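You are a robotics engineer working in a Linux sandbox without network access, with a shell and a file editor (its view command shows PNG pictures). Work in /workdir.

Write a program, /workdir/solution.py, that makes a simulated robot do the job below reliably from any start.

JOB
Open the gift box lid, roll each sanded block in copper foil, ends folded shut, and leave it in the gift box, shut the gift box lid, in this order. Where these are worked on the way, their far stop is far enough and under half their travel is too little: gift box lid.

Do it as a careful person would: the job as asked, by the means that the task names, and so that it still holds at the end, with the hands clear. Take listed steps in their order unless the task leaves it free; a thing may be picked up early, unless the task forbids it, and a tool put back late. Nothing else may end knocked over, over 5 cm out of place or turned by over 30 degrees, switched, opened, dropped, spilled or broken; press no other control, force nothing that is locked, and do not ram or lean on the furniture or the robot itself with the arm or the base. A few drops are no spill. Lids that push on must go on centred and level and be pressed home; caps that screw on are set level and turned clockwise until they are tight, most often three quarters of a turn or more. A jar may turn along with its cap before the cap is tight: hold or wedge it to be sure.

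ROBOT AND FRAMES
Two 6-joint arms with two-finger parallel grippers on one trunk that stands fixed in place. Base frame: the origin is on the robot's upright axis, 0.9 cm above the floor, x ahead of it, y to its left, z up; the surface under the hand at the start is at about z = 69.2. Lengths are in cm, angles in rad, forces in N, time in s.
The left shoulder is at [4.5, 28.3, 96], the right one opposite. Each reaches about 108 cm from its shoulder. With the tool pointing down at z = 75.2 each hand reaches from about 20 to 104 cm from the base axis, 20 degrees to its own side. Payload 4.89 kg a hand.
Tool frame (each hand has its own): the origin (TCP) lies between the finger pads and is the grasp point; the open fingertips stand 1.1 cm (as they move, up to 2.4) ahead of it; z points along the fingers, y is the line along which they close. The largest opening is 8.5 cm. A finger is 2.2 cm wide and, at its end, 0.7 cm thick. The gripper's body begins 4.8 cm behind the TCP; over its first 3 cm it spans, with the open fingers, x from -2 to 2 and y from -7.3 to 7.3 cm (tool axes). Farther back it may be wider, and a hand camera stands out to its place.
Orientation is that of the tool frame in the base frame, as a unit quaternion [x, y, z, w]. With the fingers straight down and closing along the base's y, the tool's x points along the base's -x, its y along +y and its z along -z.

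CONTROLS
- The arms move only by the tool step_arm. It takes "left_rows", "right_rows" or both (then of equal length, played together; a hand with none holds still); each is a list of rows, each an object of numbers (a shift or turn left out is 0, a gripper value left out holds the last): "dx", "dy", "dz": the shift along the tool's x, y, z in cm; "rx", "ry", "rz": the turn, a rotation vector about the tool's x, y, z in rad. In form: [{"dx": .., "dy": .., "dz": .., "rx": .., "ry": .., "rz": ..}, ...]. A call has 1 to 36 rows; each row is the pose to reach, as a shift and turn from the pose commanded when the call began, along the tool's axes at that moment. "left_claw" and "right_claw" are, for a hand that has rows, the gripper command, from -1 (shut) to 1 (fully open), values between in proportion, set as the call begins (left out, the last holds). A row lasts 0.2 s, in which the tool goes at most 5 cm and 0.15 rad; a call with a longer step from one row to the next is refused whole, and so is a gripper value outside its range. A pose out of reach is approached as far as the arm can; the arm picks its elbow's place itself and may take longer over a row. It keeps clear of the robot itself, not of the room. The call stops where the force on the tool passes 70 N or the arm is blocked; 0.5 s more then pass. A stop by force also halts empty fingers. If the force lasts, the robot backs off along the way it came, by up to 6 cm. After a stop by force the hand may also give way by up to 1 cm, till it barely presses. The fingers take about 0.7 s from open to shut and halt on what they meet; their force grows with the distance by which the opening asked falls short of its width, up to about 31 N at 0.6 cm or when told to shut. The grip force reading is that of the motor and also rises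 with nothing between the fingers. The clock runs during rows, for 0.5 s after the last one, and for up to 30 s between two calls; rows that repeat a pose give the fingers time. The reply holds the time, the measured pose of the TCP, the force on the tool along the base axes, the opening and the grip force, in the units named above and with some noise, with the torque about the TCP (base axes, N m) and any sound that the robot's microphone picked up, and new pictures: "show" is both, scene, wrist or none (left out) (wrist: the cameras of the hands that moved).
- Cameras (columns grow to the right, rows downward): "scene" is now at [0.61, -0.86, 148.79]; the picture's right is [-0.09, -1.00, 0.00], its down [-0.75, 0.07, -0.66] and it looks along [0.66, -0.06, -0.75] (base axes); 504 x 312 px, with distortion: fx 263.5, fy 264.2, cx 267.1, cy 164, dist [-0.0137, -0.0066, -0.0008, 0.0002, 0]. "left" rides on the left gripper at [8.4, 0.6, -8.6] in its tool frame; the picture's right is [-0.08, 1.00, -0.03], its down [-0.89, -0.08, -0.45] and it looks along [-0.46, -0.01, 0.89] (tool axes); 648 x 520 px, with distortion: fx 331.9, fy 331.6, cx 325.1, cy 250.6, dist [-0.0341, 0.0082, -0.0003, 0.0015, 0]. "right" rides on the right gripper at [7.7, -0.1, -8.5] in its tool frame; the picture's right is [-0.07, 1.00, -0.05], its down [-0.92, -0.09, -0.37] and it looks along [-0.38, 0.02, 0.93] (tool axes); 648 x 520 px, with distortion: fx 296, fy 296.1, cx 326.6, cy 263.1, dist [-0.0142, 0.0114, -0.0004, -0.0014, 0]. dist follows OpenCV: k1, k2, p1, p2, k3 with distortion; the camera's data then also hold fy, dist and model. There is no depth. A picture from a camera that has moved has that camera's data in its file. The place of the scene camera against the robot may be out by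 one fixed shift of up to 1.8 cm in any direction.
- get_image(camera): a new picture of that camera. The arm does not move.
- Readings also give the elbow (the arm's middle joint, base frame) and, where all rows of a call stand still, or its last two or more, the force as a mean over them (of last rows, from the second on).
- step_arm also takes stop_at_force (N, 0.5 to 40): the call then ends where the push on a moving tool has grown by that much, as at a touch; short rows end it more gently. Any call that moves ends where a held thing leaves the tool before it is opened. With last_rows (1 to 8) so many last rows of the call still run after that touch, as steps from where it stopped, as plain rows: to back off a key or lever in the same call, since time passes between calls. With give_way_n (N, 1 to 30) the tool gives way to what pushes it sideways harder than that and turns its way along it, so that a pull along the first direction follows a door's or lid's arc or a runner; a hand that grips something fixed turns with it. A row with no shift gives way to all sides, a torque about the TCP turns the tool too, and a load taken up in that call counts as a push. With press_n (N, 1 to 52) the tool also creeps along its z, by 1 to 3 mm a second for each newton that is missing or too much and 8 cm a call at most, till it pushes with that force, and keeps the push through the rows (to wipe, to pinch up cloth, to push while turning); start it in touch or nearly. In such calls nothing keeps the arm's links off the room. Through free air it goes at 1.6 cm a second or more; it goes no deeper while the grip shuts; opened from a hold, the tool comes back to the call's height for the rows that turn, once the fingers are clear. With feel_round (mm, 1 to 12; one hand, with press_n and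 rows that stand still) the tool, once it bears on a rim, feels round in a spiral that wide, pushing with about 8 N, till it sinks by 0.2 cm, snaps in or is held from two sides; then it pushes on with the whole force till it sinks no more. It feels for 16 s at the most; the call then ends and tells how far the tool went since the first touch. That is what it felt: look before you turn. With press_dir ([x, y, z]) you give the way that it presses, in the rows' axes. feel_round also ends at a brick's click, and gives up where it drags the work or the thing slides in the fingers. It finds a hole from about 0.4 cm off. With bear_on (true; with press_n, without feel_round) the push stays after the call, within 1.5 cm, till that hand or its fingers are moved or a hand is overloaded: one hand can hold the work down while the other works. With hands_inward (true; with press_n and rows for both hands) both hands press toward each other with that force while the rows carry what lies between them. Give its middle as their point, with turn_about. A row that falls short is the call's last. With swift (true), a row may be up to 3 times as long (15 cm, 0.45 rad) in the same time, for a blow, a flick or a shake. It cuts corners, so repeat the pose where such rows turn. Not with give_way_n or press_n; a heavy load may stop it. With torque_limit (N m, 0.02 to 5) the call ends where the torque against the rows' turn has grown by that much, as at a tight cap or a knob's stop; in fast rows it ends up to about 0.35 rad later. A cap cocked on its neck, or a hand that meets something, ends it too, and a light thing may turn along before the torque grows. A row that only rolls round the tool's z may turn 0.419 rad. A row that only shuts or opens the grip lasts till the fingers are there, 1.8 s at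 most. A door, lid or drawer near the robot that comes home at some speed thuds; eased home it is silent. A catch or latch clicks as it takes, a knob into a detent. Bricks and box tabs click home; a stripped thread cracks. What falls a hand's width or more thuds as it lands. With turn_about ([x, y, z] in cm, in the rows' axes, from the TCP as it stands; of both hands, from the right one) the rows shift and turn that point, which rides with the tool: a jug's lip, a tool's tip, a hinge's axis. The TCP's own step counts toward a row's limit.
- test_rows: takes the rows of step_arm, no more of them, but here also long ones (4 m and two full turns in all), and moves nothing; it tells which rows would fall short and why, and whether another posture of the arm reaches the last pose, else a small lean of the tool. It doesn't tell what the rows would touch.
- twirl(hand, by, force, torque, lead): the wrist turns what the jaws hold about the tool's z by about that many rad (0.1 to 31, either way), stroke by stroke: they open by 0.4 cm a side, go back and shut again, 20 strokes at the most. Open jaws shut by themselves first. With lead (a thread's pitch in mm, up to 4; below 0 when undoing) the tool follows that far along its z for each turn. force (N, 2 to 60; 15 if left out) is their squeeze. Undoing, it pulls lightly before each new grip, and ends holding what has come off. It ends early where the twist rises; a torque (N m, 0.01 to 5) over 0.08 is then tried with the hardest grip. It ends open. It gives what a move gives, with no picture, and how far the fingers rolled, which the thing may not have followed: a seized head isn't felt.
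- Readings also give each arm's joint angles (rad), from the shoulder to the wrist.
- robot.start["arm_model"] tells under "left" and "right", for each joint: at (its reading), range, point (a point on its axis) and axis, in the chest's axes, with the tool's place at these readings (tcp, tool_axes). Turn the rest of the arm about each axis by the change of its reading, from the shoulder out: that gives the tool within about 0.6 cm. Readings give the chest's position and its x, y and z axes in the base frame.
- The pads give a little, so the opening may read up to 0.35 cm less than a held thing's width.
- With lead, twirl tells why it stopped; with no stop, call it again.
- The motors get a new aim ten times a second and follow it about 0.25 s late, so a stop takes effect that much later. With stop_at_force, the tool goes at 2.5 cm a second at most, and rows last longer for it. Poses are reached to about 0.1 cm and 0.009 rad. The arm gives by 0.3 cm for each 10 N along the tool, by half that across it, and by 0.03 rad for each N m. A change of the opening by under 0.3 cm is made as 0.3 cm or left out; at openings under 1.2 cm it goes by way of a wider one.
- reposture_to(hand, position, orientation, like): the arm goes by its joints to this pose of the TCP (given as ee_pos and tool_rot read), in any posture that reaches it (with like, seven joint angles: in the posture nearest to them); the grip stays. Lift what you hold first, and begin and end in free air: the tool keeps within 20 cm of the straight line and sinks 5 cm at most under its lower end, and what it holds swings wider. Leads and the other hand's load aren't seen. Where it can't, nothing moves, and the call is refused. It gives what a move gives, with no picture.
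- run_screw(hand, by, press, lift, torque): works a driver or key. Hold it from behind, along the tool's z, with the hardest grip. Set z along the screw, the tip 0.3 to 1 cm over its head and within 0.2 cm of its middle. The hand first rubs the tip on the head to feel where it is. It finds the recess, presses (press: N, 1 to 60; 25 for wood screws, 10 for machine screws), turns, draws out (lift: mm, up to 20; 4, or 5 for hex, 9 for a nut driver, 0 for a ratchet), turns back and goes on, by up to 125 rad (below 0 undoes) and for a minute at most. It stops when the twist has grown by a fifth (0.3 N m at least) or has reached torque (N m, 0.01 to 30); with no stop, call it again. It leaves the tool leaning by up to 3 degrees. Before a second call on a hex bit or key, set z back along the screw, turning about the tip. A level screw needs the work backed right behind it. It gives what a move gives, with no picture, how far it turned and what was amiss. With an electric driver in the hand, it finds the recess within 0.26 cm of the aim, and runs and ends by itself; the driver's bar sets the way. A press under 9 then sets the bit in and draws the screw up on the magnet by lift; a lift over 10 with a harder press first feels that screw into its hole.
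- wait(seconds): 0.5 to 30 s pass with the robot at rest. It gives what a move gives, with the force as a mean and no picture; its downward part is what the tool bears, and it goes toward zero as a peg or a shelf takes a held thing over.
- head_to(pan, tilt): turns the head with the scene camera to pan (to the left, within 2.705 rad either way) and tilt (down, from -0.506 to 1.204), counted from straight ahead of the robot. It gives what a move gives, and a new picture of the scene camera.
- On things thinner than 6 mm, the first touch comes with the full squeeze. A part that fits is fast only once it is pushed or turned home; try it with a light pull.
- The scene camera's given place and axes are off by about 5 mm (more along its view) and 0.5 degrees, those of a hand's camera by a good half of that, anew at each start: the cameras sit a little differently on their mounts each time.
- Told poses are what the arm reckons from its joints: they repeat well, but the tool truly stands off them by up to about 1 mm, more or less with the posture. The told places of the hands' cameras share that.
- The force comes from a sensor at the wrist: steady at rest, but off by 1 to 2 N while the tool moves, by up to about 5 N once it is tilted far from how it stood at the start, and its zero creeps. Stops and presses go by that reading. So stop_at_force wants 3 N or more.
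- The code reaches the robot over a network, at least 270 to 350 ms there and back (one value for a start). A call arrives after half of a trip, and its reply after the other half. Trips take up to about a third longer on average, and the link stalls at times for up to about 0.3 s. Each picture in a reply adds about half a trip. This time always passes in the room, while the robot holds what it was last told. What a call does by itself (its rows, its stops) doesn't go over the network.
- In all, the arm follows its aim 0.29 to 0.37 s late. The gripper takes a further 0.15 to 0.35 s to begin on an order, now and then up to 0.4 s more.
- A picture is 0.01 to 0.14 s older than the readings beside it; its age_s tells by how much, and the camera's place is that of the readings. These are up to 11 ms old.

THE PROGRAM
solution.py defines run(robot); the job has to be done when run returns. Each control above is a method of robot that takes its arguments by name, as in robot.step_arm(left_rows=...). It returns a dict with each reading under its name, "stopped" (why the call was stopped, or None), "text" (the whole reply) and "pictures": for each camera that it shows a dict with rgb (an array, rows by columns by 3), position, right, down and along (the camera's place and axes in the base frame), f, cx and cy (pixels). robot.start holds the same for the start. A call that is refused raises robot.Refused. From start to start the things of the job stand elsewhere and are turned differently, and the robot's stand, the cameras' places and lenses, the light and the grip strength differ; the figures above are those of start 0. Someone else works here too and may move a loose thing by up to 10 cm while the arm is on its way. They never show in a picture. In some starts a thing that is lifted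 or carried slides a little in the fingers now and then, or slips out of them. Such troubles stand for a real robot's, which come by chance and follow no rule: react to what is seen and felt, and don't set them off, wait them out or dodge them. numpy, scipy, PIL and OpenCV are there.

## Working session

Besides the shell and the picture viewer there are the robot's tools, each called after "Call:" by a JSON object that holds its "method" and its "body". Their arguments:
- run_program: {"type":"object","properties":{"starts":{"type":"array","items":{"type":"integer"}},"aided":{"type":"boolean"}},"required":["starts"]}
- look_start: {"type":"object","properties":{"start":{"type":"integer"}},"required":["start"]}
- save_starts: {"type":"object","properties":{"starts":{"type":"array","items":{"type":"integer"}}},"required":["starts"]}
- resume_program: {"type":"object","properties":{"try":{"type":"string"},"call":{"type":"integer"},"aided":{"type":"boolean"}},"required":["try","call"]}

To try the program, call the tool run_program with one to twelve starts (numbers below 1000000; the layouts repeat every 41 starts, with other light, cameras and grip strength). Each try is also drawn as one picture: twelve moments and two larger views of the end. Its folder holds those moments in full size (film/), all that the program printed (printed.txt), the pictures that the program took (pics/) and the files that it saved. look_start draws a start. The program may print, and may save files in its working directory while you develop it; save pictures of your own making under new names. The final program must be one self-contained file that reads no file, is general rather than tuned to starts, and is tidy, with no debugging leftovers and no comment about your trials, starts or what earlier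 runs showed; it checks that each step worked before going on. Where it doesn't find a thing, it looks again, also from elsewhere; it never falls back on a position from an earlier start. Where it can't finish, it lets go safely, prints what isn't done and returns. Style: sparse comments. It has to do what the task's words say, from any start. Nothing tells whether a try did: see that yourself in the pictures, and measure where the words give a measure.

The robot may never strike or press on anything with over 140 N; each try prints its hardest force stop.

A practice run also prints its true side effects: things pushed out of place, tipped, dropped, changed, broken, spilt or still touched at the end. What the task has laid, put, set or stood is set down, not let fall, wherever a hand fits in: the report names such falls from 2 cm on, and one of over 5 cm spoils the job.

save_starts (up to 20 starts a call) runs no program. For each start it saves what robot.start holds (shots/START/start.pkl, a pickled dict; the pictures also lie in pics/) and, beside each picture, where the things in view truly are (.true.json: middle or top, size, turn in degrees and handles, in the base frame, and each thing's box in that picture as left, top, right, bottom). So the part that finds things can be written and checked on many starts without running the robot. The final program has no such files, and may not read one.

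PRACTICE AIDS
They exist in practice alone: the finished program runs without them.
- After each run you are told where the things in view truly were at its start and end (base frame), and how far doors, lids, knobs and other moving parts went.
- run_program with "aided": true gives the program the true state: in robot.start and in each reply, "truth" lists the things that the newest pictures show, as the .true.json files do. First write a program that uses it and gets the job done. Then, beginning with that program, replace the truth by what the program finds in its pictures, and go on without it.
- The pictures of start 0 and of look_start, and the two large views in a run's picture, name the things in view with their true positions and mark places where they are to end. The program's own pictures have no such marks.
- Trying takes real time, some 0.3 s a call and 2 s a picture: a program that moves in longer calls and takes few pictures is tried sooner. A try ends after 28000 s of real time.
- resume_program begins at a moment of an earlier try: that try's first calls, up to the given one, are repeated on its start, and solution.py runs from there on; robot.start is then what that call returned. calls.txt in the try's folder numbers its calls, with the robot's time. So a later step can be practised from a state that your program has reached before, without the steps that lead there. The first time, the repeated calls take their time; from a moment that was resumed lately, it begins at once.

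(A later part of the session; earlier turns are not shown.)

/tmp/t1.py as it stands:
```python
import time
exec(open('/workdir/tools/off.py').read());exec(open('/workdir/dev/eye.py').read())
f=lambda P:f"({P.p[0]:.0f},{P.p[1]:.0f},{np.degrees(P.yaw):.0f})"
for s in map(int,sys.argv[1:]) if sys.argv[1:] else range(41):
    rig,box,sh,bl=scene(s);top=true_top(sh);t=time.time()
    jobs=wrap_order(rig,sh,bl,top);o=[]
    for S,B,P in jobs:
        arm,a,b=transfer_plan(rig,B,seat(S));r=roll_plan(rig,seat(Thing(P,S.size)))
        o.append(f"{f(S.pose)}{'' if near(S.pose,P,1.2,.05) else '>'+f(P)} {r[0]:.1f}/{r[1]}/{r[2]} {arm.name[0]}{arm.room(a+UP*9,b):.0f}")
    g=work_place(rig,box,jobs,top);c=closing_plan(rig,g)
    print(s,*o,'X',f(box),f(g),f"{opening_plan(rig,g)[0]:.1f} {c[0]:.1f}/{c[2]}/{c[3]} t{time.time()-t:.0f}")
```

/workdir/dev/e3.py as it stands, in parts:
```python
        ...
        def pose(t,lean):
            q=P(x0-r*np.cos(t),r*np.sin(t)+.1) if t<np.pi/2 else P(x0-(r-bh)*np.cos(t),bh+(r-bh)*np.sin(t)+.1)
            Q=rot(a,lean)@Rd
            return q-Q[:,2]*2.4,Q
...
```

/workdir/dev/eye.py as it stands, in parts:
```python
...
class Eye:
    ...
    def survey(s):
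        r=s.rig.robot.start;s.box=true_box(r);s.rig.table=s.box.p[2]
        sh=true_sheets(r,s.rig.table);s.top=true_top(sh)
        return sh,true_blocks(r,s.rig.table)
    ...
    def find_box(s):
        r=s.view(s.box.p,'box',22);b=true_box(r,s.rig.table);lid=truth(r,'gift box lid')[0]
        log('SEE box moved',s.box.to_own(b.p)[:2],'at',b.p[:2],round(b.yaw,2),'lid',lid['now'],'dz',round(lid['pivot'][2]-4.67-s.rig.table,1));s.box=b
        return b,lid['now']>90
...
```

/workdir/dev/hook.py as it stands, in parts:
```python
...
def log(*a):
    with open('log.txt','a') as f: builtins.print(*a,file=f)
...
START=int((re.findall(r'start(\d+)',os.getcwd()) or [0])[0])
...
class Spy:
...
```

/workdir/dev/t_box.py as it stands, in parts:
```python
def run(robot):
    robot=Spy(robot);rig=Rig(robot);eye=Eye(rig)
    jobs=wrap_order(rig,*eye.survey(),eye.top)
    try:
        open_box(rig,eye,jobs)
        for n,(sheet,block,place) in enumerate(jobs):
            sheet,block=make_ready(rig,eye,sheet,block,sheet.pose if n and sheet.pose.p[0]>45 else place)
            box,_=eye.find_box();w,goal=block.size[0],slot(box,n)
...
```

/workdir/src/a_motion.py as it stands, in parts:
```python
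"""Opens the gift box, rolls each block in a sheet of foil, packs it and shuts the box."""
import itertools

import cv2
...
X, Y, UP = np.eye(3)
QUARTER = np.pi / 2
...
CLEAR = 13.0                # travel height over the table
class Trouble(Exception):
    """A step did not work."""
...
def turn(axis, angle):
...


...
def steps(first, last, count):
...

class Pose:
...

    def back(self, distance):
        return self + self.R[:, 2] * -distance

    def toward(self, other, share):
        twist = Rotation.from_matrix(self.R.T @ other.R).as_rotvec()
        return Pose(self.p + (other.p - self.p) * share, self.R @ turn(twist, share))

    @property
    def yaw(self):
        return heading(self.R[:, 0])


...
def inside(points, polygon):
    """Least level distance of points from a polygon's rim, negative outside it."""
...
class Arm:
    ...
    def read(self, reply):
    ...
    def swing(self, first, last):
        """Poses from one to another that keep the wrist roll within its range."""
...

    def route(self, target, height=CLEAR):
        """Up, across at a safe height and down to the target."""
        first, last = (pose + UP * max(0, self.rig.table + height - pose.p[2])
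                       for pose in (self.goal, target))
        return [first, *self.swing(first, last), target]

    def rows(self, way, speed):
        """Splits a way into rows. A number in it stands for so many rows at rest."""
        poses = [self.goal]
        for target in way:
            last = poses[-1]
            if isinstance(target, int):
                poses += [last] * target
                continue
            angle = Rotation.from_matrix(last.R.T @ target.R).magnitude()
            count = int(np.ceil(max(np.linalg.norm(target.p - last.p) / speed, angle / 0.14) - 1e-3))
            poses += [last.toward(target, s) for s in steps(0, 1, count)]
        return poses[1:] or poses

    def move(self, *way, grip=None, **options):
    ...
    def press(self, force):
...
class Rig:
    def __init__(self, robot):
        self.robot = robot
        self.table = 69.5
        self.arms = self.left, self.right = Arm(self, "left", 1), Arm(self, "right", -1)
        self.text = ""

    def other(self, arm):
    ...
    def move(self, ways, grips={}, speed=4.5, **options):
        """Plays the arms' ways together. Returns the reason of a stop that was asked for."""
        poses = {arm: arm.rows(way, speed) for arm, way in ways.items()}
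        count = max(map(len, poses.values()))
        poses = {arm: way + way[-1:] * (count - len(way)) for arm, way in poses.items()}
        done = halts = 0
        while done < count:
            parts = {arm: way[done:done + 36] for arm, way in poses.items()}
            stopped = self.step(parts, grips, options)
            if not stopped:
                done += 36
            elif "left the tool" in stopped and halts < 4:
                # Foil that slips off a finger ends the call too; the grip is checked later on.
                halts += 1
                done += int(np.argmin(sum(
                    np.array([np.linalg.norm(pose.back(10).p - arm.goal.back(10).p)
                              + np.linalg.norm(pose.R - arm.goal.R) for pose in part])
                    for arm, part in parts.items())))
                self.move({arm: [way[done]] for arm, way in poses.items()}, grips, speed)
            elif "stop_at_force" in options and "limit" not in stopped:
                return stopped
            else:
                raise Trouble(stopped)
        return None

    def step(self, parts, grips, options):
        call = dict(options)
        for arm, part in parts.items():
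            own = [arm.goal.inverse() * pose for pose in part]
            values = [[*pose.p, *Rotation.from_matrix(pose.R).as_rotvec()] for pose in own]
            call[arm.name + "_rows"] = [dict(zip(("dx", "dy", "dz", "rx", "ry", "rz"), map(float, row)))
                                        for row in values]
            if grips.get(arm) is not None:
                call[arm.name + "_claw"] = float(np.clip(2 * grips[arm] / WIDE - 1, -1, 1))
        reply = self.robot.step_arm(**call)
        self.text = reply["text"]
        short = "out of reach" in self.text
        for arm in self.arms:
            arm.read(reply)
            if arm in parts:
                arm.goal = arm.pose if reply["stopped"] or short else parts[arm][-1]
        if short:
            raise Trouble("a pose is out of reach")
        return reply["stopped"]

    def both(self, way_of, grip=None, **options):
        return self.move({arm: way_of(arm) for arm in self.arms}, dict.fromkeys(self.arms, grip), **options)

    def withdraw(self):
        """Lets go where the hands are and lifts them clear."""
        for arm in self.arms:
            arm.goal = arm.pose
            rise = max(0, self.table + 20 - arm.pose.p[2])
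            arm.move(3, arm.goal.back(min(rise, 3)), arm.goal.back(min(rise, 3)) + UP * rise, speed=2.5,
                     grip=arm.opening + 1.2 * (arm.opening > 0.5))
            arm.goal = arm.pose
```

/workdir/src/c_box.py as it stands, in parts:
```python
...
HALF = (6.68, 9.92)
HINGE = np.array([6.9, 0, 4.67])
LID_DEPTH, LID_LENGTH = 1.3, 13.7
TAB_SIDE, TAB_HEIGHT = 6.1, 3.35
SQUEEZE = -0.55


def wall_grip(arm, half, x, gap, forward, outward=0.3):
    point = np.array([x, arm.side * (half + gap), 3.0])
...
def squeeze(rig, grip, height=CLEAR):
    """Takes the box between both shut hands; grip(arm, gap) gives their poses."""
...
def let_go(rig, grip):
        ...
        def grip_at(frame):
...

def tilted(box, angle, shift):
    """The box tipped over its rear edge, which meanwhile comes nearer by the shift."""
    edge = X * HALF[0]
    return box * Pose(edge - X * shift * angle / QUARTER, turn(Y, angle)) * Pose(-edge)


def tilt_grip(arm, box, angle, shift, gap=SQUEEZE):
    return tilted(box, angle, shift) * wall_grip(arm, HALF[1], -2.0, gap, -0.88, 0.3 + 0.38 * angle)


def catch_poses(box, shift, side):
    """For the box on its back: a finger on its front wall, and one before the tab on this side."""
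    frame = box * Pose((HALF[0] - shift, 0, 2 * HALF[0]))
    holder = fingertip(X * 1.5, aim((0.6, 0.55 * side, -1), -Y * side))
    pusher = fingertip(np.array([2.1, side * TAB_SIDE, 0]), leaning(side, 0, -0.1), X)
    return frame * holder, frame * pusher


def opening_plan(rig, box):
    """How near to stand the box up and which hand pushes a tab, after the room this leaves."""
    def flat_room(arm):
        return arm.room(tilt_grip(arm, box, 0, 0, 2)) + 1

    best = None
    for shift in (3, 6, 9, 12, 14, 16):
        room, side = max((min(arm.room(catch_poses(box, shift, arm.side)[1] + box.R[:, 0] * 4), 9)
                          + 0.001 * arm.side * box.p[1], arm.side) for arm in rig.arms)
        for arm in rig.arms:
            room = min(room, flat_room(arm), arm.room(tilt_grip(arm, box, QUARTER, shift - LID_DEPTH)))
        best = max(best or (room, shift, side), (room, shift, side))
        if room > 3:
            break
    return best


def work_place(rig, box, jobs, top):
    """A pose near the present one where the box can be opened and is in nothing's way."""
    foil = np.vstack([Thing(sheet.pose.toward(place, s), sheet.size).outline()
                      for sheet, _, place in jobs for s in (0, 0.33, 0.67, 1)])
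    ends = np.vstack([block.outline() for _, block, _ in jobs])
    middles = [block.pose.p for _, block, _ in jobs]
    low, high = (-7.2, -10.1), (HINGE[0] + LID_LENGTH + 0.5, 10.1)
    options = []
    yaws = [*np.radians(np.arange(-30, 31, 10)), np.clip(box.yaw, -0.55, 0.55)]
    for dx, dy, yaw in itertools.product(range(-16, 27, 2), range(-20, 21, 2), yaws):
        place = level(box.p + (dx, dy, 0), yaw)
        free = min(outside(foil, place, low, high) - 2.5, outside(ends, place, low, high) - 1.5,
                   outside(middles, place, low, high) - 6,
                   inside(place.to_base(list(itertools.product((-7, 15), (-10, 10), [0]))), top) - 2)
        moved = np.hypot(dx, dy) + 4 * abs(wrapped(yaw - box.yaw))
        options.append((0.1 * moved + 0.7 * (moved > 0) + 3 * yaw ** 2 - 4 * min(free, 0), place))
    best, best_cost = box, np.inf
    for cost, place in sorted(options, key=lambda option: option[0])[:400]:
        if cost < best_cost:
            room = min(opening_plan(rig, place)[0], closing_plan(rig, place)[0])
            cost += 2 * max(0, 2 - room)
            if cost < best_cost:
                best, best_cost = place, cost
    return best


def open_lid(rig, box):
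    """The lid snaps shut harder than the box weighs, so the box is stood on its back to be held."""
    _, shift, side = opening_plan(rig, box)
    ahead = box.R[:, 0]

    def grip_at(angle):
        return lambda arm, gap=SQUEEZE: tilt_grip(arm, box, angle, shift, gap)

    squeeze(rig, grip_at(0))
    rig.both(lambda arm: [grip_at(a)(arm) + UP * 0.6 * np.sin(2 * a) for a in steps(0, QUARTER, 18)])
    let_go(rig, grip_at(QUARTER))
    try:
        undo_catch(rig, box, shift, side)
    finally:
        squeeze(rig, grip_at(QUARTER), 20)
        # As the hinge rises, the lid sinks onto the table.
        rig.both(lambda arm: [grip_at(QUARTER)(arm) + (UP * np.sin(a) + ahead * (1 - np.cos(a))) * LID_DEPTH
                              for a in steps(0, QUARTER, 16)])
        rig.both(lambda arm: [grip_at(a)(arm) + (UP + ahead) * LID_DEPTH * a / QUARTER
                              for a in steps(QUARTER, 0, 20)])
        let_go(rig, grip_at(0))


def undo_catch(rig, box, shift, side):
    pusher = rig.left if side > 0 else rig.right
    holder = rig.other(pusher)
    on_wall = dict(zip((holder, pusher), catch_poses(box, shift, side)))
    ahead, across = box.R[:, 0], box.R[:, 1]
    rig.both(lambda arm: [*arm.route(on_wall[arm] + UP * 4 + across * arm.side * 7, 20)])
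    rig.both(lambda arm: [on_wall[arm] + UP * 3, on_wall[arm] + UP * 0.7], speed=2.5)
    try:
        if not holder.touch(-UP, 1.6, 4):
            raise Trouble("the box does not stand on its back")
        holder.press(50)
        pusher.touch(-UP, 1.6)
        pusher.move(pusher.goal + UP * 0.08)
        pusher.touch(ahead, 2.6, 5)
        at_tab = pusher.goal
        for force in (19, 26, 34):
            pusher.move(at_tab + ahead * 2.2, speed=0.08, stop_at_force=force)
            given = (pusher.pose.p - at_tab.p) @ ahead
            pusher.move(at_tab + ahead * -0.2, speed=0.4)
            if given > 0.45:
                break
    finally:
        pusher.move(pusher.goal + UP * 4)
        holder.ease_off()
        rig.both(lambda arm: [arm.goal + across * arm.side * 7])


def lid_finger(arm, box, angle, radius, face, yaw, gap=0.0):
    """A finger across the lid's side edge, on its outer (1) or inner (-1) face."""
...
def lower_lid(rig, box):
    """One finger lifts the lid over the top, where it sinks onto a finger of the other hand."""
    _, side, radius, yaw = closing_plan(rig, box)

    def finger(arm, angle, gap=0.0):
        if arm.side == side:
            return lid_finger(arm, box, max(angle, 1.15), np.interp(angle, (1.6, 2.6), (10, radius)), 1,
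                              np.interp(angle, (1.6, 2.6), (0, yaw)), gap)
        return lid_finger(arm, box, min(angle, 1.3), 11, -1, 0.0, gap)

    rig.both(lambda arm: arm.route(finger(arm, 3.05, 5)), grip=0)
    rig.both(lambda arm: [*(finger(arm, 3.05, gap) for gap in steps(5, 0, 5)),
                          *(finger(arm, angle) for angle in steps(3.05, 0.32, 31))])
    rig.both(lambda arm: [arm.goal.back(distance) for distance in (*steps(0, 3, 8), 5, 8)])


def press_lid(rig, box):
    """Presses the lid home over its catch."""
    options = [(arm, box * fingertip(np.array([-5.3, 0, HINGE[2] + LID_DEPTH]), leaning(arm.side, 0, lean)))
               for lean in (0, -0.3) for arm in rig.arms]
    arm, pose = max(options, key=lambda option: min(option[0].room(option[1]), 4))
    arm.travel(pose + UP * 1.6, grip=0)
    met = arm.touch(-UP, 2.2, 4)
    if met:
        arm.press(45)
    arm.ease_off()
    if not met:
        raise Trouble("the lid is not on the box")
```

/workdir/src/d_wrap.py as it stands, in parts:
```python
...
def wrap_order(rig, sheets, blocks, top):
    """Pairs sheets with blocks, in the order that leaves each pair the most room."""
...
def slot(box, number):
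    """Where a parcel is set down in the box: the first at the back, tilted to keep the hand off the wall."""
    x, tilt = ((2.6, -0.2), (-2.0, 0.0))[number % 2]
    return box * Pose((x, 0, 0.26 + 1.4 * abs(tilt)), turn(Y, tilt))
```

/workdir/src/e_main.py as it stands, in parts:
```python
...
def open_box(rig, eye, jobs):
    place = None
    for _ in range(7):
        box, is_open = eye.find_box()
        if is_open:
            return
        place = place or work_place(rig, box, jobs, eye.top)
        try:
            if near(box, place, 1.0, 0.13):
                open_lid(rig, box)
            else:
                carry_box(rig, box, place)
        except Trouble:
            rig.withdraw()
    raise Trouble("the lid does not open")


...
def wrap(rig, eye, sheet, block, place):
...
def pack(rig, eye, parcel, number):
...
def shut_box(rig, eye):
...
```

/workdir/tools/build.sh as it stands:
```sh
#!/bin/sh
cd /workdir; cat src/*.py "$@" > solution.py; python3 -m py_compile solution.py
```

```bash
cd /workdir; for d in runs/053_*; do echo "== $d"; grep -E "SEE|RAISE|TROUBLE|stopped|thud" $d/log.txt | sed 's/SEE //; s/  */ /g' | cut -c1-230 | tr '\n' ';'; echo; done
```

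```text
== runs/053_start11
box moved [0. 0.] at [79.76 18.38] -2.2 lid -0.0 dz 0.0;box moved [0.04 0.08] at [79.8 18.3] 0.0 lid -0.0 dz 0.0;box moved [ 0. -0.03] at [79.8 18.27] -0.01 lid 2.9 dz 0.0;box moved [0.1 0.07] at [79.9 18.34] -0.02 lid 2.9 dz 0.0;box moved [0.1 0.07] at [80. 18.41] -0.03 lid 2.9 dz 0.0;box moved [ 0.31 -0.05] at [80.31 18.34] -0.05 lid 2.9 dz 0.0;box moved [ 0.21 -0.12] at [80.51 18.21] -0.06 lid 2.9 dz 0.0;RAISE the lid does not open;TROUBLE the lid does not open;
== runs/053_start12
box moved [0. 0.] at [72.84 9.66] -0.11 lid -0.0 dz 0.0;box moved [1.99 0.22] at [74.84 9.66] -0.11 lid -0.0 dz 0.0;box moved [ 0.11 -0.02] at [74.95 9.63] -0.12 lid 2.9 dz 0.0;49 [149] undo_catch L30 p[77.15 15.66 86.17] f[-2 0 4] w0.0 lid 3.1 pv[78.5, 9.0, 70.3] stops so far: 1, the hardest at 70 N stopped in row 21 (right hand): the force on the tool passed its limit at 70 N (the readings are from aft;RAISE stopped in row 21 (right hand): the force on the tool passed its limit at 70 N (the readings are from after the stop); the commanded pose is now the measured one;box moved [ 0. -0.07] at [74.94 9.56] -0.11 lid 2.9 dz 0.0;box moved [ 0.21 -0.08] at [75.14 9.46] -0.11 lid 2.9 dz 0.0;box moved [0.21 0.06] at [75.36 9.5 ] -0.13 lid 2.9 dz 0.0;box moved [ 0.21 -0.07] at [75.56 9.4 ] -0.13 lid 2.9 dz 0.0;RAISE the lid does not open;TROUBLE the lid does not open;
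== runs/053_start29
box moved [0. 0.] at [ 92.74 -25.98] 0.94 lid -0.0 dz 0.0;RAISE a pose is out of reach;RAISE a pose is out of reach;TROUBLE a pose is out of reach;
== runs/053_start35
box moved [0. 0.] at [53.71 4.24] -0.05 lid -0.0 dz 0.0;box moved [19.98 1.07] at [73.71 4.31] -0.06 lid -0.0 dz 0.0;box moved [ 0.41 -0.01] at [74.12 4.28] -0.07 lid 2.9 dz 0.0;box moved [0.3 0.02] at [74.42 4.28] -0.07 lid 2.9 dz 0.0;box moved [0.3 0.02] at [74.72 4.28] -0.07 lid 2.9 dz 0.0;box moved [-1. -0.11] at [73.71 4.24] -0.05 lid 2.9 dz 0.0;RAISE the box does not stand on its back;RAISE the box is not between the hands;box moved [-1.1 0.15] at [72.62 4.45] -0.08 lid 115.7 dz -3.2;sheet [0. 0.] 0.0 ;block [0. 0.] 0.0 ;sheet [0. 0.] 0.0 ;block [ 0.01 -0.18] -0.003 ;sheet [-0.07 -0.05] 0.0 ;block [-0.07 -0.27] -0.003 ;box moved [0. 0.] at [72.62 4.45] -0.08 lid 115.7 dz -3.2;sheet [0. 0.] 0.0 ;block [0. 0.] 0.0 ;sheet [ 0.02 -0. ] 0.0 ;block [0.17 0.2 ] -0.02 ;sheet [-0.05 -0.04] 0.0 ;block [0.07 0.17] -0.003 ;box moved [10.9 0.16] at [83.5 3.74] 0.24 lid 175.0 dz -0.2;box moved [-0.58 0.27] at [82.88 3.87] 0.28 lid 175.0 dz -0.2;in box [array([-7.3 , 2.37, 0.77]), array([-1.7 , -0.2 , 2.57])];box moved [0. 0.] at [82.88 3.87] 0.28 lid 175.0 dz -0.2;box moved [-1.02 -1.3 ] at [82.26 2.33] 0.27 lid 175.0 dz -0.2;box moved [-0.82 -1.41] at [81.85 0.75] 0.21 lid 175.0 dz -0.2;box moved [-0.8 -1.52] at [81.39 -0.9 ] 0.16 lid 175.0 dz -0.2;RAISE the lid does not shut;TROUBLE the lid does not shut;
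== runs/053_start38
box moved [0. 0.] at [87.81 -1.61] -2.91 lid -0.0 dz 0.0;box moved [ 0. -0.04] at [87.8 -1.57] 0.01 lid -0.0 dz 0.0;box moved [-0.1 0.03] at [87.7 -1.54] 0.02 lid 2.9 dz 0.0;box moved [0.1 0.03] at [87.8 -1.51] 0.03 lid 2.9 dz 0.0;box moved [0.1 0.03] at [87.91 -1.48] 0.04 lid 2.9 dz 0.0;box moved [0.1 0.03] at [88.01 -1.44] 0.05 lid 2.9 dz 0.0;box moved [0.11 0.03] at [88.11 -1.41] 0.06 lid 2.9 dz 0.0;RAISE the box is not between the hands;RAISE a pose is out of reach;TROUBLE a pose is out of reach;
== runs/053_start4
box moved [0. 0.] at [87.23 4.08] -0.83 lid -0.0 dz 0.0;box moved [-0.04 0.13] at [87.3 4.2] 0.0 lid -0.0 dz 0.0;box moved [ 0. -0.03] at [87.3 4.17] -0.01 lid 2.9 dz 0.0;box moved [0.1 0.04] at [87.4 4.21] -0.03 lid 2.9 dz 0.0;box moved [0.1 0.07] at [87.51 4.28] -0.04 lid 2.9 dz 0.0;box moved [0.1 0.07] at [87.61 4.34] -0.05 lid 2.9 dz 0.0;box moved [0.1 0.07] at [87.71 4.41] -0.06 lid 2.9 dz 0.0;RAISE the lid does not open;TROUBLE the lid does not open;
== runs/053_start5
box moved [0. 0.] at [91.05 20.98] -1.49 lid -0.0 dz 0.0;box moved [ 5.7 -4.52] at [87. 14.93] 0.01 lid -0.0 dz 0.0;box moved [ 0.1 -0.03] at [87.1 14.9] 0.0 lid 2.9 dz 0.0;box moved [0.1 0. ] at [87.2 14.9] 0.0 lid 2.9 dz 0.0;RAISE the box is not between the hands;box moved [-10.22 -0.07] at [76.98 14.83] -0.15 lid 115.8 dz -3.2;sheet [0. 0.] 0.0 ;block [0. 0.] 0.0 ;sheet [-0.02 -0.12] 0.021 ;block [ 0.05 -1.75] 0.024 ;sheet [-0.04 0.03] 0.003 ;block [-0.19 -3.46] 0.038 ;sheet [0.04 0.09] -0.012 ;block [-0.38 -1.31] 0.017 ;sheet [-0.01 0.1 ] -0.006 ;block [-0.31 -0.85] 0.029 ;sheet [0.19 0.22] 0.024 ;block [-0.56 -0.73] 0.053 ;sheet [-0.04 0.08] -0.009 ;block [-0.48 -0.41] 0.029 ;sheet [0. 0.02] 0.003 ;block [-0.35 -0.03] 0.02 ;box moved [-4.87 4.06] at [72.77 19.57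] -0.45 lid 175.0 dz 0.0;sheet [0.18 0.33] 0.005 ;block [0. 0.] 0.0 ;sheet [0. 0.] 0.0 ;block [0.14 0.01] -0.003 ;box moved [0. 0.] at [72.77 19.57] -0.45 lid 175.0 dz 0.0;box moved [ 0.09 -0.05] at [72.84 19.49] -0.43 lid 175.0 dz 0.0;in box [array([-1.86, 0.36, 1.27]), array([1.99, 0.38, 1.27])];box moved [0. 0.] at [72.84 19.49] -0.43 lid 175.0 dz 0.0;box moved [-0.49 0.26] at [72.5 19.93] -0.45 lid 2.9 dz 0.1;box moved [0.45 0.16] at [72.97 19.87] -0.45 lid -0.0 dz 0.0;
== runs/053_start6
box moved [0. 0.] at [80.12 -8.61] 2.19 lid -0.0 dz 0.0;box moved [-3.23 2.46] at [ 80. -12.67] 0.01 lid -0.0 dz 0.0;box moved [0. 0.03] at [ 80. -12.64] 0.02 lid 2.9 dz 0.0;box moved [0.11 0.06] at [ 80.11 -12.58] 0.04 lid 2.9 dz 0.0;box moved [0.2 0.02] at [ 80.31 -12.54] 0.05 lid 2.9 dz 0.0;box moved [ 0.21 -0.05] at [ 80.52 -12.58] 0.07 lid 2.9 dz 0.0;box moved [0.21 0.05] at [ 80.73 -12.52] 0.09 lid 2.9 dz 0.0;RAISE the lid does not open;TROUBLE the lid does not open;
```

```bash
cd /workdir
cat runs/053_start29/log.txt | cut -c1-330; grep -n "undo_catch" runs/053_start4/log.txt | head -12 | cut -c1-120; grep -E "lower_lid|press_lid|set_down" runs/053_start5/log.txt | tail -13| cut -c1-170
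```

```text
1 [5] view R12 p[92.73 -25.97 92.69] f[1 0 -0] w8.52 lid -0.0 pv[96.8, -20.4, 75.3]
2 [0] snap lid -0.0 pv[96.8, -20.4, 75.3]
SEE box moved [0. 0.] at [ 92.74 -25.98] 0.94 lid -0.0 dz 0.0
3 [13] squeeze L26 p[81.2 -17.81 79.07] f[-0 1 0] w0.0 R26 p[102.5 -35.09 83.85] f[-2 3 -1] w0.0 lid -0.0 pv[96.8, -20.4, 75.3] right hand out of reach, approached as far as the arm can: row 24 (row 24: joint 3 at its end (1 is at the shoulder); short by 0.5 cm and 0.052 rad)
RAISE a pose is out of reach
4 [16] withdraw L10 p[79.8 -17.06 93.25] f[-1 1 0] w0.0 lid -0.0 pv[96.8, -20.4, 75.3]
5 [19] withdraw R8 p[101.67 -37.25 91.36] f[-2 2 -1] w0.0 lid -0.0 pv[96.8, -20.4, 75.3] right hand out of reach, approached as far as the arm can: row 8 (row 8: joint 3 at its end (1 is at the shoulder); short by 1.2 cm and 0.0 rad)
RAISE a pose is out of reach
TROUBLE a pose is out of reach
17:15 [46] undo_catch L14 p[79.32 17.34 89.88] f[-0 0 0] w0.0 R14 p[78.52 -2.79 90.06] f[-1 0 -2] w0.0 lid 0.0 pv[83.0, 
18:16 [48] undo_catch L4 p[79.33 10.35 86.57] f[0 0 0] w0.0 R4 p[78.46 4.23 86.76] f[-2 1 -2] w0.0 lid 0.0 pv[83.0, 4.3,
19:17 [51] undo_catch R14 p[78.46 4.23 85.8 ] f[-1 1 0] w0.0 lid 0.0 pv[83.0, 4.3, 70.1] touch13
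20:18 [54] undo_catch R8 p[78.48 4.24 85.59] f[-10 -1 49] w0.0 lid -0.0 pv[83.0, 4.3, 70.0]
21:19 [57] undo_catch L14 p[79.19 10.34 85.69] f[0 -0 1] w0.0 lid -0.0 pv[83.0, 4.3, 70.0] touch12
22:20 [59] undo_catch L1 p[79.29 10.37 85.66] f[-1 -0 2] w0.0 lid -0.0 pv[83.0, 4.3, 70.0]
23:21 [62] undo_catch L22 p[79.98 10.32 85.77] f[0 -0 3] w0.0 lid -0.0 pv[83.0, 4.3, 70.0] touch8
24:22 [66] undo_catch L28 p[80.61 10.31 85.88] f[-11 1 6] w0.0 lid 2.6 pv[83.0, 4.3, 70.0] touch20
25:23 [68] undo_catch L3 p[80.15 10.33 85.77] f[3 0 6] w0.0 lid 2.8 pv[83.0, 4.3, 70.1]
26:24 [69] undo_catch L1 p[79.96 10.35 89.5 ] f[0 -0 -0] w0.0 lid 2.8 pv[83.0, 4.3, 70.0]
27:25 [72] undo_catch R8 p[78.48 4.25 88.53] f[-2 1 -2] w0.0 lid 3.0 pv[83.0, 4.3, 70.1]
28:26 [74] undo_catch L2 p[79.99 17.37 89.45] f[-0 0 0] w0.0 R2 p[78.42 -2.75 88.52] f[-1 1 -1] w0.0 lid 3.0 pv[83.0, 4.
175 [493] set_down L18 p[61.65 30.47 79.42] f[0 -1 0] w2.75 lid 175.0 pv[79.0, 16.6, 75.4]
176 [496] set_down L12 p[61.65 30.52 73.47] f[0 -0 1] w2.75 lid 175.0 pv[79.0, 16.6, 75.4]
177 [499] set_down L6 p[61.64 30.51 81.42] f[0 -0 -0] w3.75 lid 175.0 pv[79.0, 16.6, 75.4]
185 [518] set_down L12 p[73.09 24.68 79.8 ] f[-1 0 0] w2.75 lid 175.0 pv[79.0, 16.6, 75.4]
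186 [521] set_down L12 p[73.09 24.68 75.41] f[-1 -0 -1] w2.75 lid 175.0 pv[79.1, 16.6, 75.4] touch11
187 [524] set_down L6 p[73.15 24.71 83.37] f[-1 0 -1] w3.81 lid 175.0 pv[79.1, 16.6, 75.4]
190 [536] lower_lid L31 p[81.67 32.7 86.06] f[-2 -0 -1] w0.0 R31 p[83.64 -2.62 74.31] f[2 -3 -1] w0.0 lid 175.0 pv[79.1, 16.6, 75.4]
191 [543] lower_lid L27 p[73.64 30.92 77.8 ] f[-2 -0 0] w0.0 R27 p[73.17 7.64 86.19] f[2 -4 -1] w0.0 lid 62.8 pv[78.7, 17.1, 75.4]
192 [546] lower_lid L10 p[76.33 36.57 82.74] f[-1 -0 -0] w0.0 R10 p[70.49 1.98 91.13] f[2 -3 -1] w0.0 lid 2.9 pv[78.7, 16.9, 75.5]
195 [557] press_lid L17 p[67.77 22.35 80.78] f[1 -0 0] w0.0 lid 2.9 pv[78.7, 16.9, 75.5]
196 [562] press_lid L19 p[67.82 22.29 79.35] f[0 -1 2] w0.0 lid 2.6 pv[78.7, 16.9, 75.5] touch16
197 [564] press_lid L8 p[68.32 22.2 78.74] f[6 -3 41] w0.0 lid -0.0 pv[79.7, 16.7, 75.8] heard: click
198 [567] press_lid L8 p[67.77 22.35 82.53] f[0 -0 0] w0.0 lid -0.0 pv[79.2, 16.9, 75.4]
```

```bash
cd /workdir && python3 - <<'E'
p='/workdir/src/a_motion.py';s=open(p).read()
a=s.index('        self.text = reply["text"]');b=s.index('        return reply["stopped"]')
s=s[:a]+'''        for arm in self.arms:
            arm.read(reply)
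        short = [arm for arm, part in parts.items()
                 if arm.name + " hand out of reach" in reply["text"] and arm.pose.distance(part[-1]) > 1.5]
        for arm, part in parts.items():
            arm.goal = arm.pose if reply["stopped"] or arm in short else part[-1]
        if short and not reply["stopped"]:
            raise Trouble("a pose is out of reach")
'''+s[b:]
s=s.replace('''        self.text = ""\n''','')
s=s.replace('''    @property
    def yaw''','''    def distance(self, other):
        return np.linalg.norm(self.p - other.p) + 10 * Rotation.from_matrix(self.R.T @ other.R).magnitude()

    @property
    def yaw''')
a=s.index("                done += int(np.argmin(sum(");b=s.index("                self.move({arm: [way[done]]")
s=s[:a]+'''                done += int(np.argmin(sum(np.array([pose.distance(arm.goal) for pose in part])
                                          for arm, part in parts.items())))
'''+s[b:]
a=s.index("    def route(self");b=s.index("    def rows(self")
s=s[:a]+'''    def above(self, pose, height):
        """The pose raised to a height over the table, or as near to it as the arm gets."""
        rise = max(0, self.rig.table + height - pose.p[2])
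        while rise > 2 and self.room(pose + UP * rise) < min(0, self.room(pose)):
            rise -= 2
        return pose + UP * rise

    def route(self, target, height=CLEAR):
        """Up, across at a safe height and down to the target."""
        first, last = self.above(self.goal, height), self.above(target, height)
        return [first, *self.swing(first, last), target]

'''+s[b:]
a=s.index("    def withdraw(self")
s=s[:a]+'''    def withdraw(self):
        """Lets go where the hands are and lifts them clear."""
        for arm in self.arms:
            with contextlib.suppress(Trouble):
                arm.move(3, arm.goal.back(2), arm.above(arm.goal.back(2), 20), speed=2.5,
                         grip=arm.opening + 1.2 * (arm.opening > 0.5))


'''
s=s.replace("import itertools\n","import contextlib\nimport itertools\n")
open(p,'w').write(s)

p='/workdir/src/c_box.py';s=open(p).read()
a=s.index("def tilted(");b=s.index("def catch_poses")
s=s[:a]+'''def tilted(box, angle, shift):
    """The box tipped over its rear edge, which meanwhile comes nearer by the shift."""
    edge = X * HALF[0]
    return box * Pose(edge - X * shift * min(angle / SLUMPED, 1), turn(Y, angle)) * Pose(-edge)


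def unfolding(box, shift):
    """Stages from the box on its back to the open box. As the hinge rises, the lid sinks onto the table."""
    ahead, stages = box.R[:, 0], []
    for a in np.linspace(0, QUARTER, 16):
        over = Pose(HINGE, turn(Y, np.interp(a, (0, 0.42, 1.2), (0, LAG, 0)))) * Pose(-HINGE)
        lift = (UP * np.sin(a) + ahead * (1 - np.cos(a))) * LID_DEPTH
        stages.append((tilted(box, QUARTER, shift) * over + lift, QUARTER, LAG))
    return stages + [(tilted(box, a, shift) + (UP + ahead) * LID_DEPTH * max(0, a - LAG) / (QUARTER - LAG),
                      a, min(a, LAG)) for a in steps(QUARTER, 0, 20)]


def tilt_grip(frame, angle, lag=0.0):
    return lambda arm, gap=SQUEEZE: frame * wall_grip(arm, HALF[1], -2.0, gap, -0.88 - lag, 0.3 + 0.38 * angle)


'''+s[b:]
s=s.replace("SQUEEZE = -0.55\n","SQUEEZE = -0.55\nLAG = 0.35      # tilt past upright that starts the lid\nSLUMPED = 1.18  # tilt at which the box rests on its fallen lid\n")
a=s.index("    def flat_room(arm):");b=s.index("def work_place")
s=s[:a]+'''    best = None
    for shift in (3, 6, 9, 12, 15, 18):
        room, side = max((min(arm.room(catch_poses(box, shift, arm.side)[1] + box.R[:, 0] * 2.5), 9)
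                          + 0.001 * arm.side * box.p[1], arm.side) for arm in rig.arms)
        farthest = tilt_grip(tilted(box, QUARTER + LAG, shift) + UP * 2, QUARTER, LAG)
        for arm in rig.arms:
            room = min(room, arm.room(tilt_grip(box, 0)(arm, 2)) + 1, arm.room(farthest(arm)))
        best = max(best or (room, shift, side), (room - 0.02 * shift, shift, side))
        if room > 2:
            break
    return best


'''+s[b:]
a=s.index("    ahead = box.R[:, 0]\n\n    def grip_at(angle):");b=s.index("def undo_catch")
s=s[:a]+'''    squeeze(rig, tilt_grip(box, 0))
    rig.both(lambda arm: [tilt_grip(tilted(box, a, shift), a)(arm) + UP * 0.6 * np.sin(2 * a)
                          for a in steps(0, QUARTER, 18)])
    let_go(rig, tilt_grip(tilted(box, QUARTER, shift), QUARTER))
    with contextlib.suppress(Trouble):
        undo_catch(rig, box, shift, side)
    stages = unfolding(box, shift)
    try:
        squeeze(rig, tilt_grip(*stages[0]), 20)
    except Trouble:
        stages = [stage for stage in stages if stage[1] < SLUMPED + 0.01]
        squeeze(rig, tilt_grip(*stages[0]))
    rig.both(lambda arm: [tilt_grip(*stage)(arm) for stage in stages])
    let_go(rig, tilt_grip(box, 0))


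'''+s[b:]
a=s.index("    def finger(arm, angle, gap=0.0):");b=s.index("    rig.both(lambda arm: [arm.goal.back(distance)")
s=s[:a]+'''    def finger(arm, angle, gap=0.0):
        if arm.side == side:
            return lid_finger(arm, box, angle, np.interp(angle, (1.6, 2.6), (10, radius)), 1,
                              np.interp(angle, (1.6, 2.6), (0, yaw)), gap)
        return lid_finger(arm, box, np.interp(angle, (0.5, 1.4, 3.05), (0.3, 1.2, 1.25)), 11, -1, 0.0, gap)

    rig.both(lambda arm: arm.route(finger(arm, 3.05, 5)), grip=0)
    rig.both(lambda arm: [*(finger(arm, 3.05, gap) for gap in steps(5, 0, 5)),
                          *(finger(arm, angle) for angle in steps(3.05, 0.5, 31))])
'''+s[b:]
s=s.replace("[-5.3, 0, HINGE","[-4.3, 0, HINGE").replace("arm.press(45)","arm.press(42)").replace("pusher.goal + UP * 0.08","pusher.goal + UP * 0.14")
open(p,'w').write(s)
p='/workdir/src/d_wrap.py';s=open(p).read()
s=s.replace("((2.6, -0.2), (-2.0, 0.0))","((3.0, -0.2), (-2.7, 0.1))")
open(p,'w').write(s)
p='/workdir/src/e_main.py';s=open(p).read()
s=s.replace("    for _ in range(7):\n        box, is_open","    for _ in range(5):\n        box, is_open")
open(p,'w').write(s)
E
python3 /tmp/t1.py 4 5 21 29 37 38; grep -h "out of reach" runs/*/log.txt | grep -o "out of reach.*" | cut -c1-400 | sort | uniq | awk '{print length($0), $0}' | sort -rn | head -3; tools/build.sh dev/hook.py dev/eye.py dev/t_box.py
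```

```text
4 (58,11,2) 2.7/0/0 l21 (58,-12,2) 2.6/0/0 r14 X (87,4,-47) (87,4,0) 2.6 3.1/7/0.6 t0
5 (68,8,9) 1.9/5.5/-0.1 r6 (64,31,9)>(67,15,9) 1.3/5.5/-0.2 l6 X (91,21,-85) (87,15,0) 1.0 3.5/9.5/0.6 t4
21 (68,11,-2) 2.1/5.5/-0.1 l11 (67,-12,-2) 1.5/5.5/-0.1 r3 X (88,5,166) (86,5,0) 3.4 3.1/7/0.6 t0
29 (68,-9,-13) 2.8/5.5/-0.2 l5 (63,-31,-13)>(67,-14,-13) 1.1/5.5/-0.2 r13 X (93,-26,54) (87,-20,0) 0.1 3.6/9.5/0.6 t4
37 (62,1,11) 3.1/0/0 r14 (57,23,11)>(58,17,11) 1.1/5.5/0 l21 X (91,23,150) (85,19,0) 2.2 3.6/9.5/0.6 t2
38 (65,7,-1) 1.3/2/0 l18 (65,-16,-1) 0.8/5.5/-0.1 r11 X (88,-2,-167) (88,-2,0) 2.2 3.0/7/0.6 t0
206 out of reach, approached as far as the arm can: row 10 (row 10: joint 3 at its end (1 is at the shoulder); short by 2.3 cm and 0.087 rad)', "right joints allow a turn about the tool's z of: [3.84, -2.094]"]
205 out of reach, approached as far as the arm can: row 12 (row 12: joint 3 at its end (1 is at the shoulder); short by 1.9 cm and 0.0 rad)', "right joints allow a turn about the tool's z of: [2.618, -3.316]"]
205 out of reach, approached as far as the arm can: row 10 (row 10: joint 3 at its end (1 is at the shoulder); short by 1.7 cm and 0.07 rad)', "right joints allow a turn about the tool's z of: [3.84, -2.094]"]
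```

```bash
cd /workdir && cat > dev/t_one.py <<'E'
LIDLOG=False
def run(robot):
    robot=Spy(robot);rig=Rig(robot);eye=Eye(rig)
    jobs=wrap_order(rig,*eye.survey(),eye.top)
    try:
        open_box(rig,eye,jobs)
        pack(rig,eye,wrap(rig,eye,*jobs[0]),START%2)
        shut_box(rig,eye);eye.find_box()
    except Trouble as e: log('TROUBLE',e)
E
cat > tools/sum.sh <<'E'
#!/bin/sh
for d in /workdir/runs/$1_*; do echo "== ${d##*_}"; grep -E "SEE|RAISE|stopped|thud|reach" $d/log.txt | grep -vE "^SEE (sheet|block|box moved) \[0. 0.\]" | sed 's/SEE //; s/  */ /g; s/\[ /[/g; s/ \]/]/g; s/ at \[[^]]*\]//; s/ dz -*0.0//; s/ p\[.*stopped/ stopped/; s/array//g' | cut -c1-150 | tr '\n' ';'; echo; done
E
chmod +x tools/sum.sh; tools/build.sh dev/hook.py dev/eye.py dev/t_one.py
```

```text
(no output)
```

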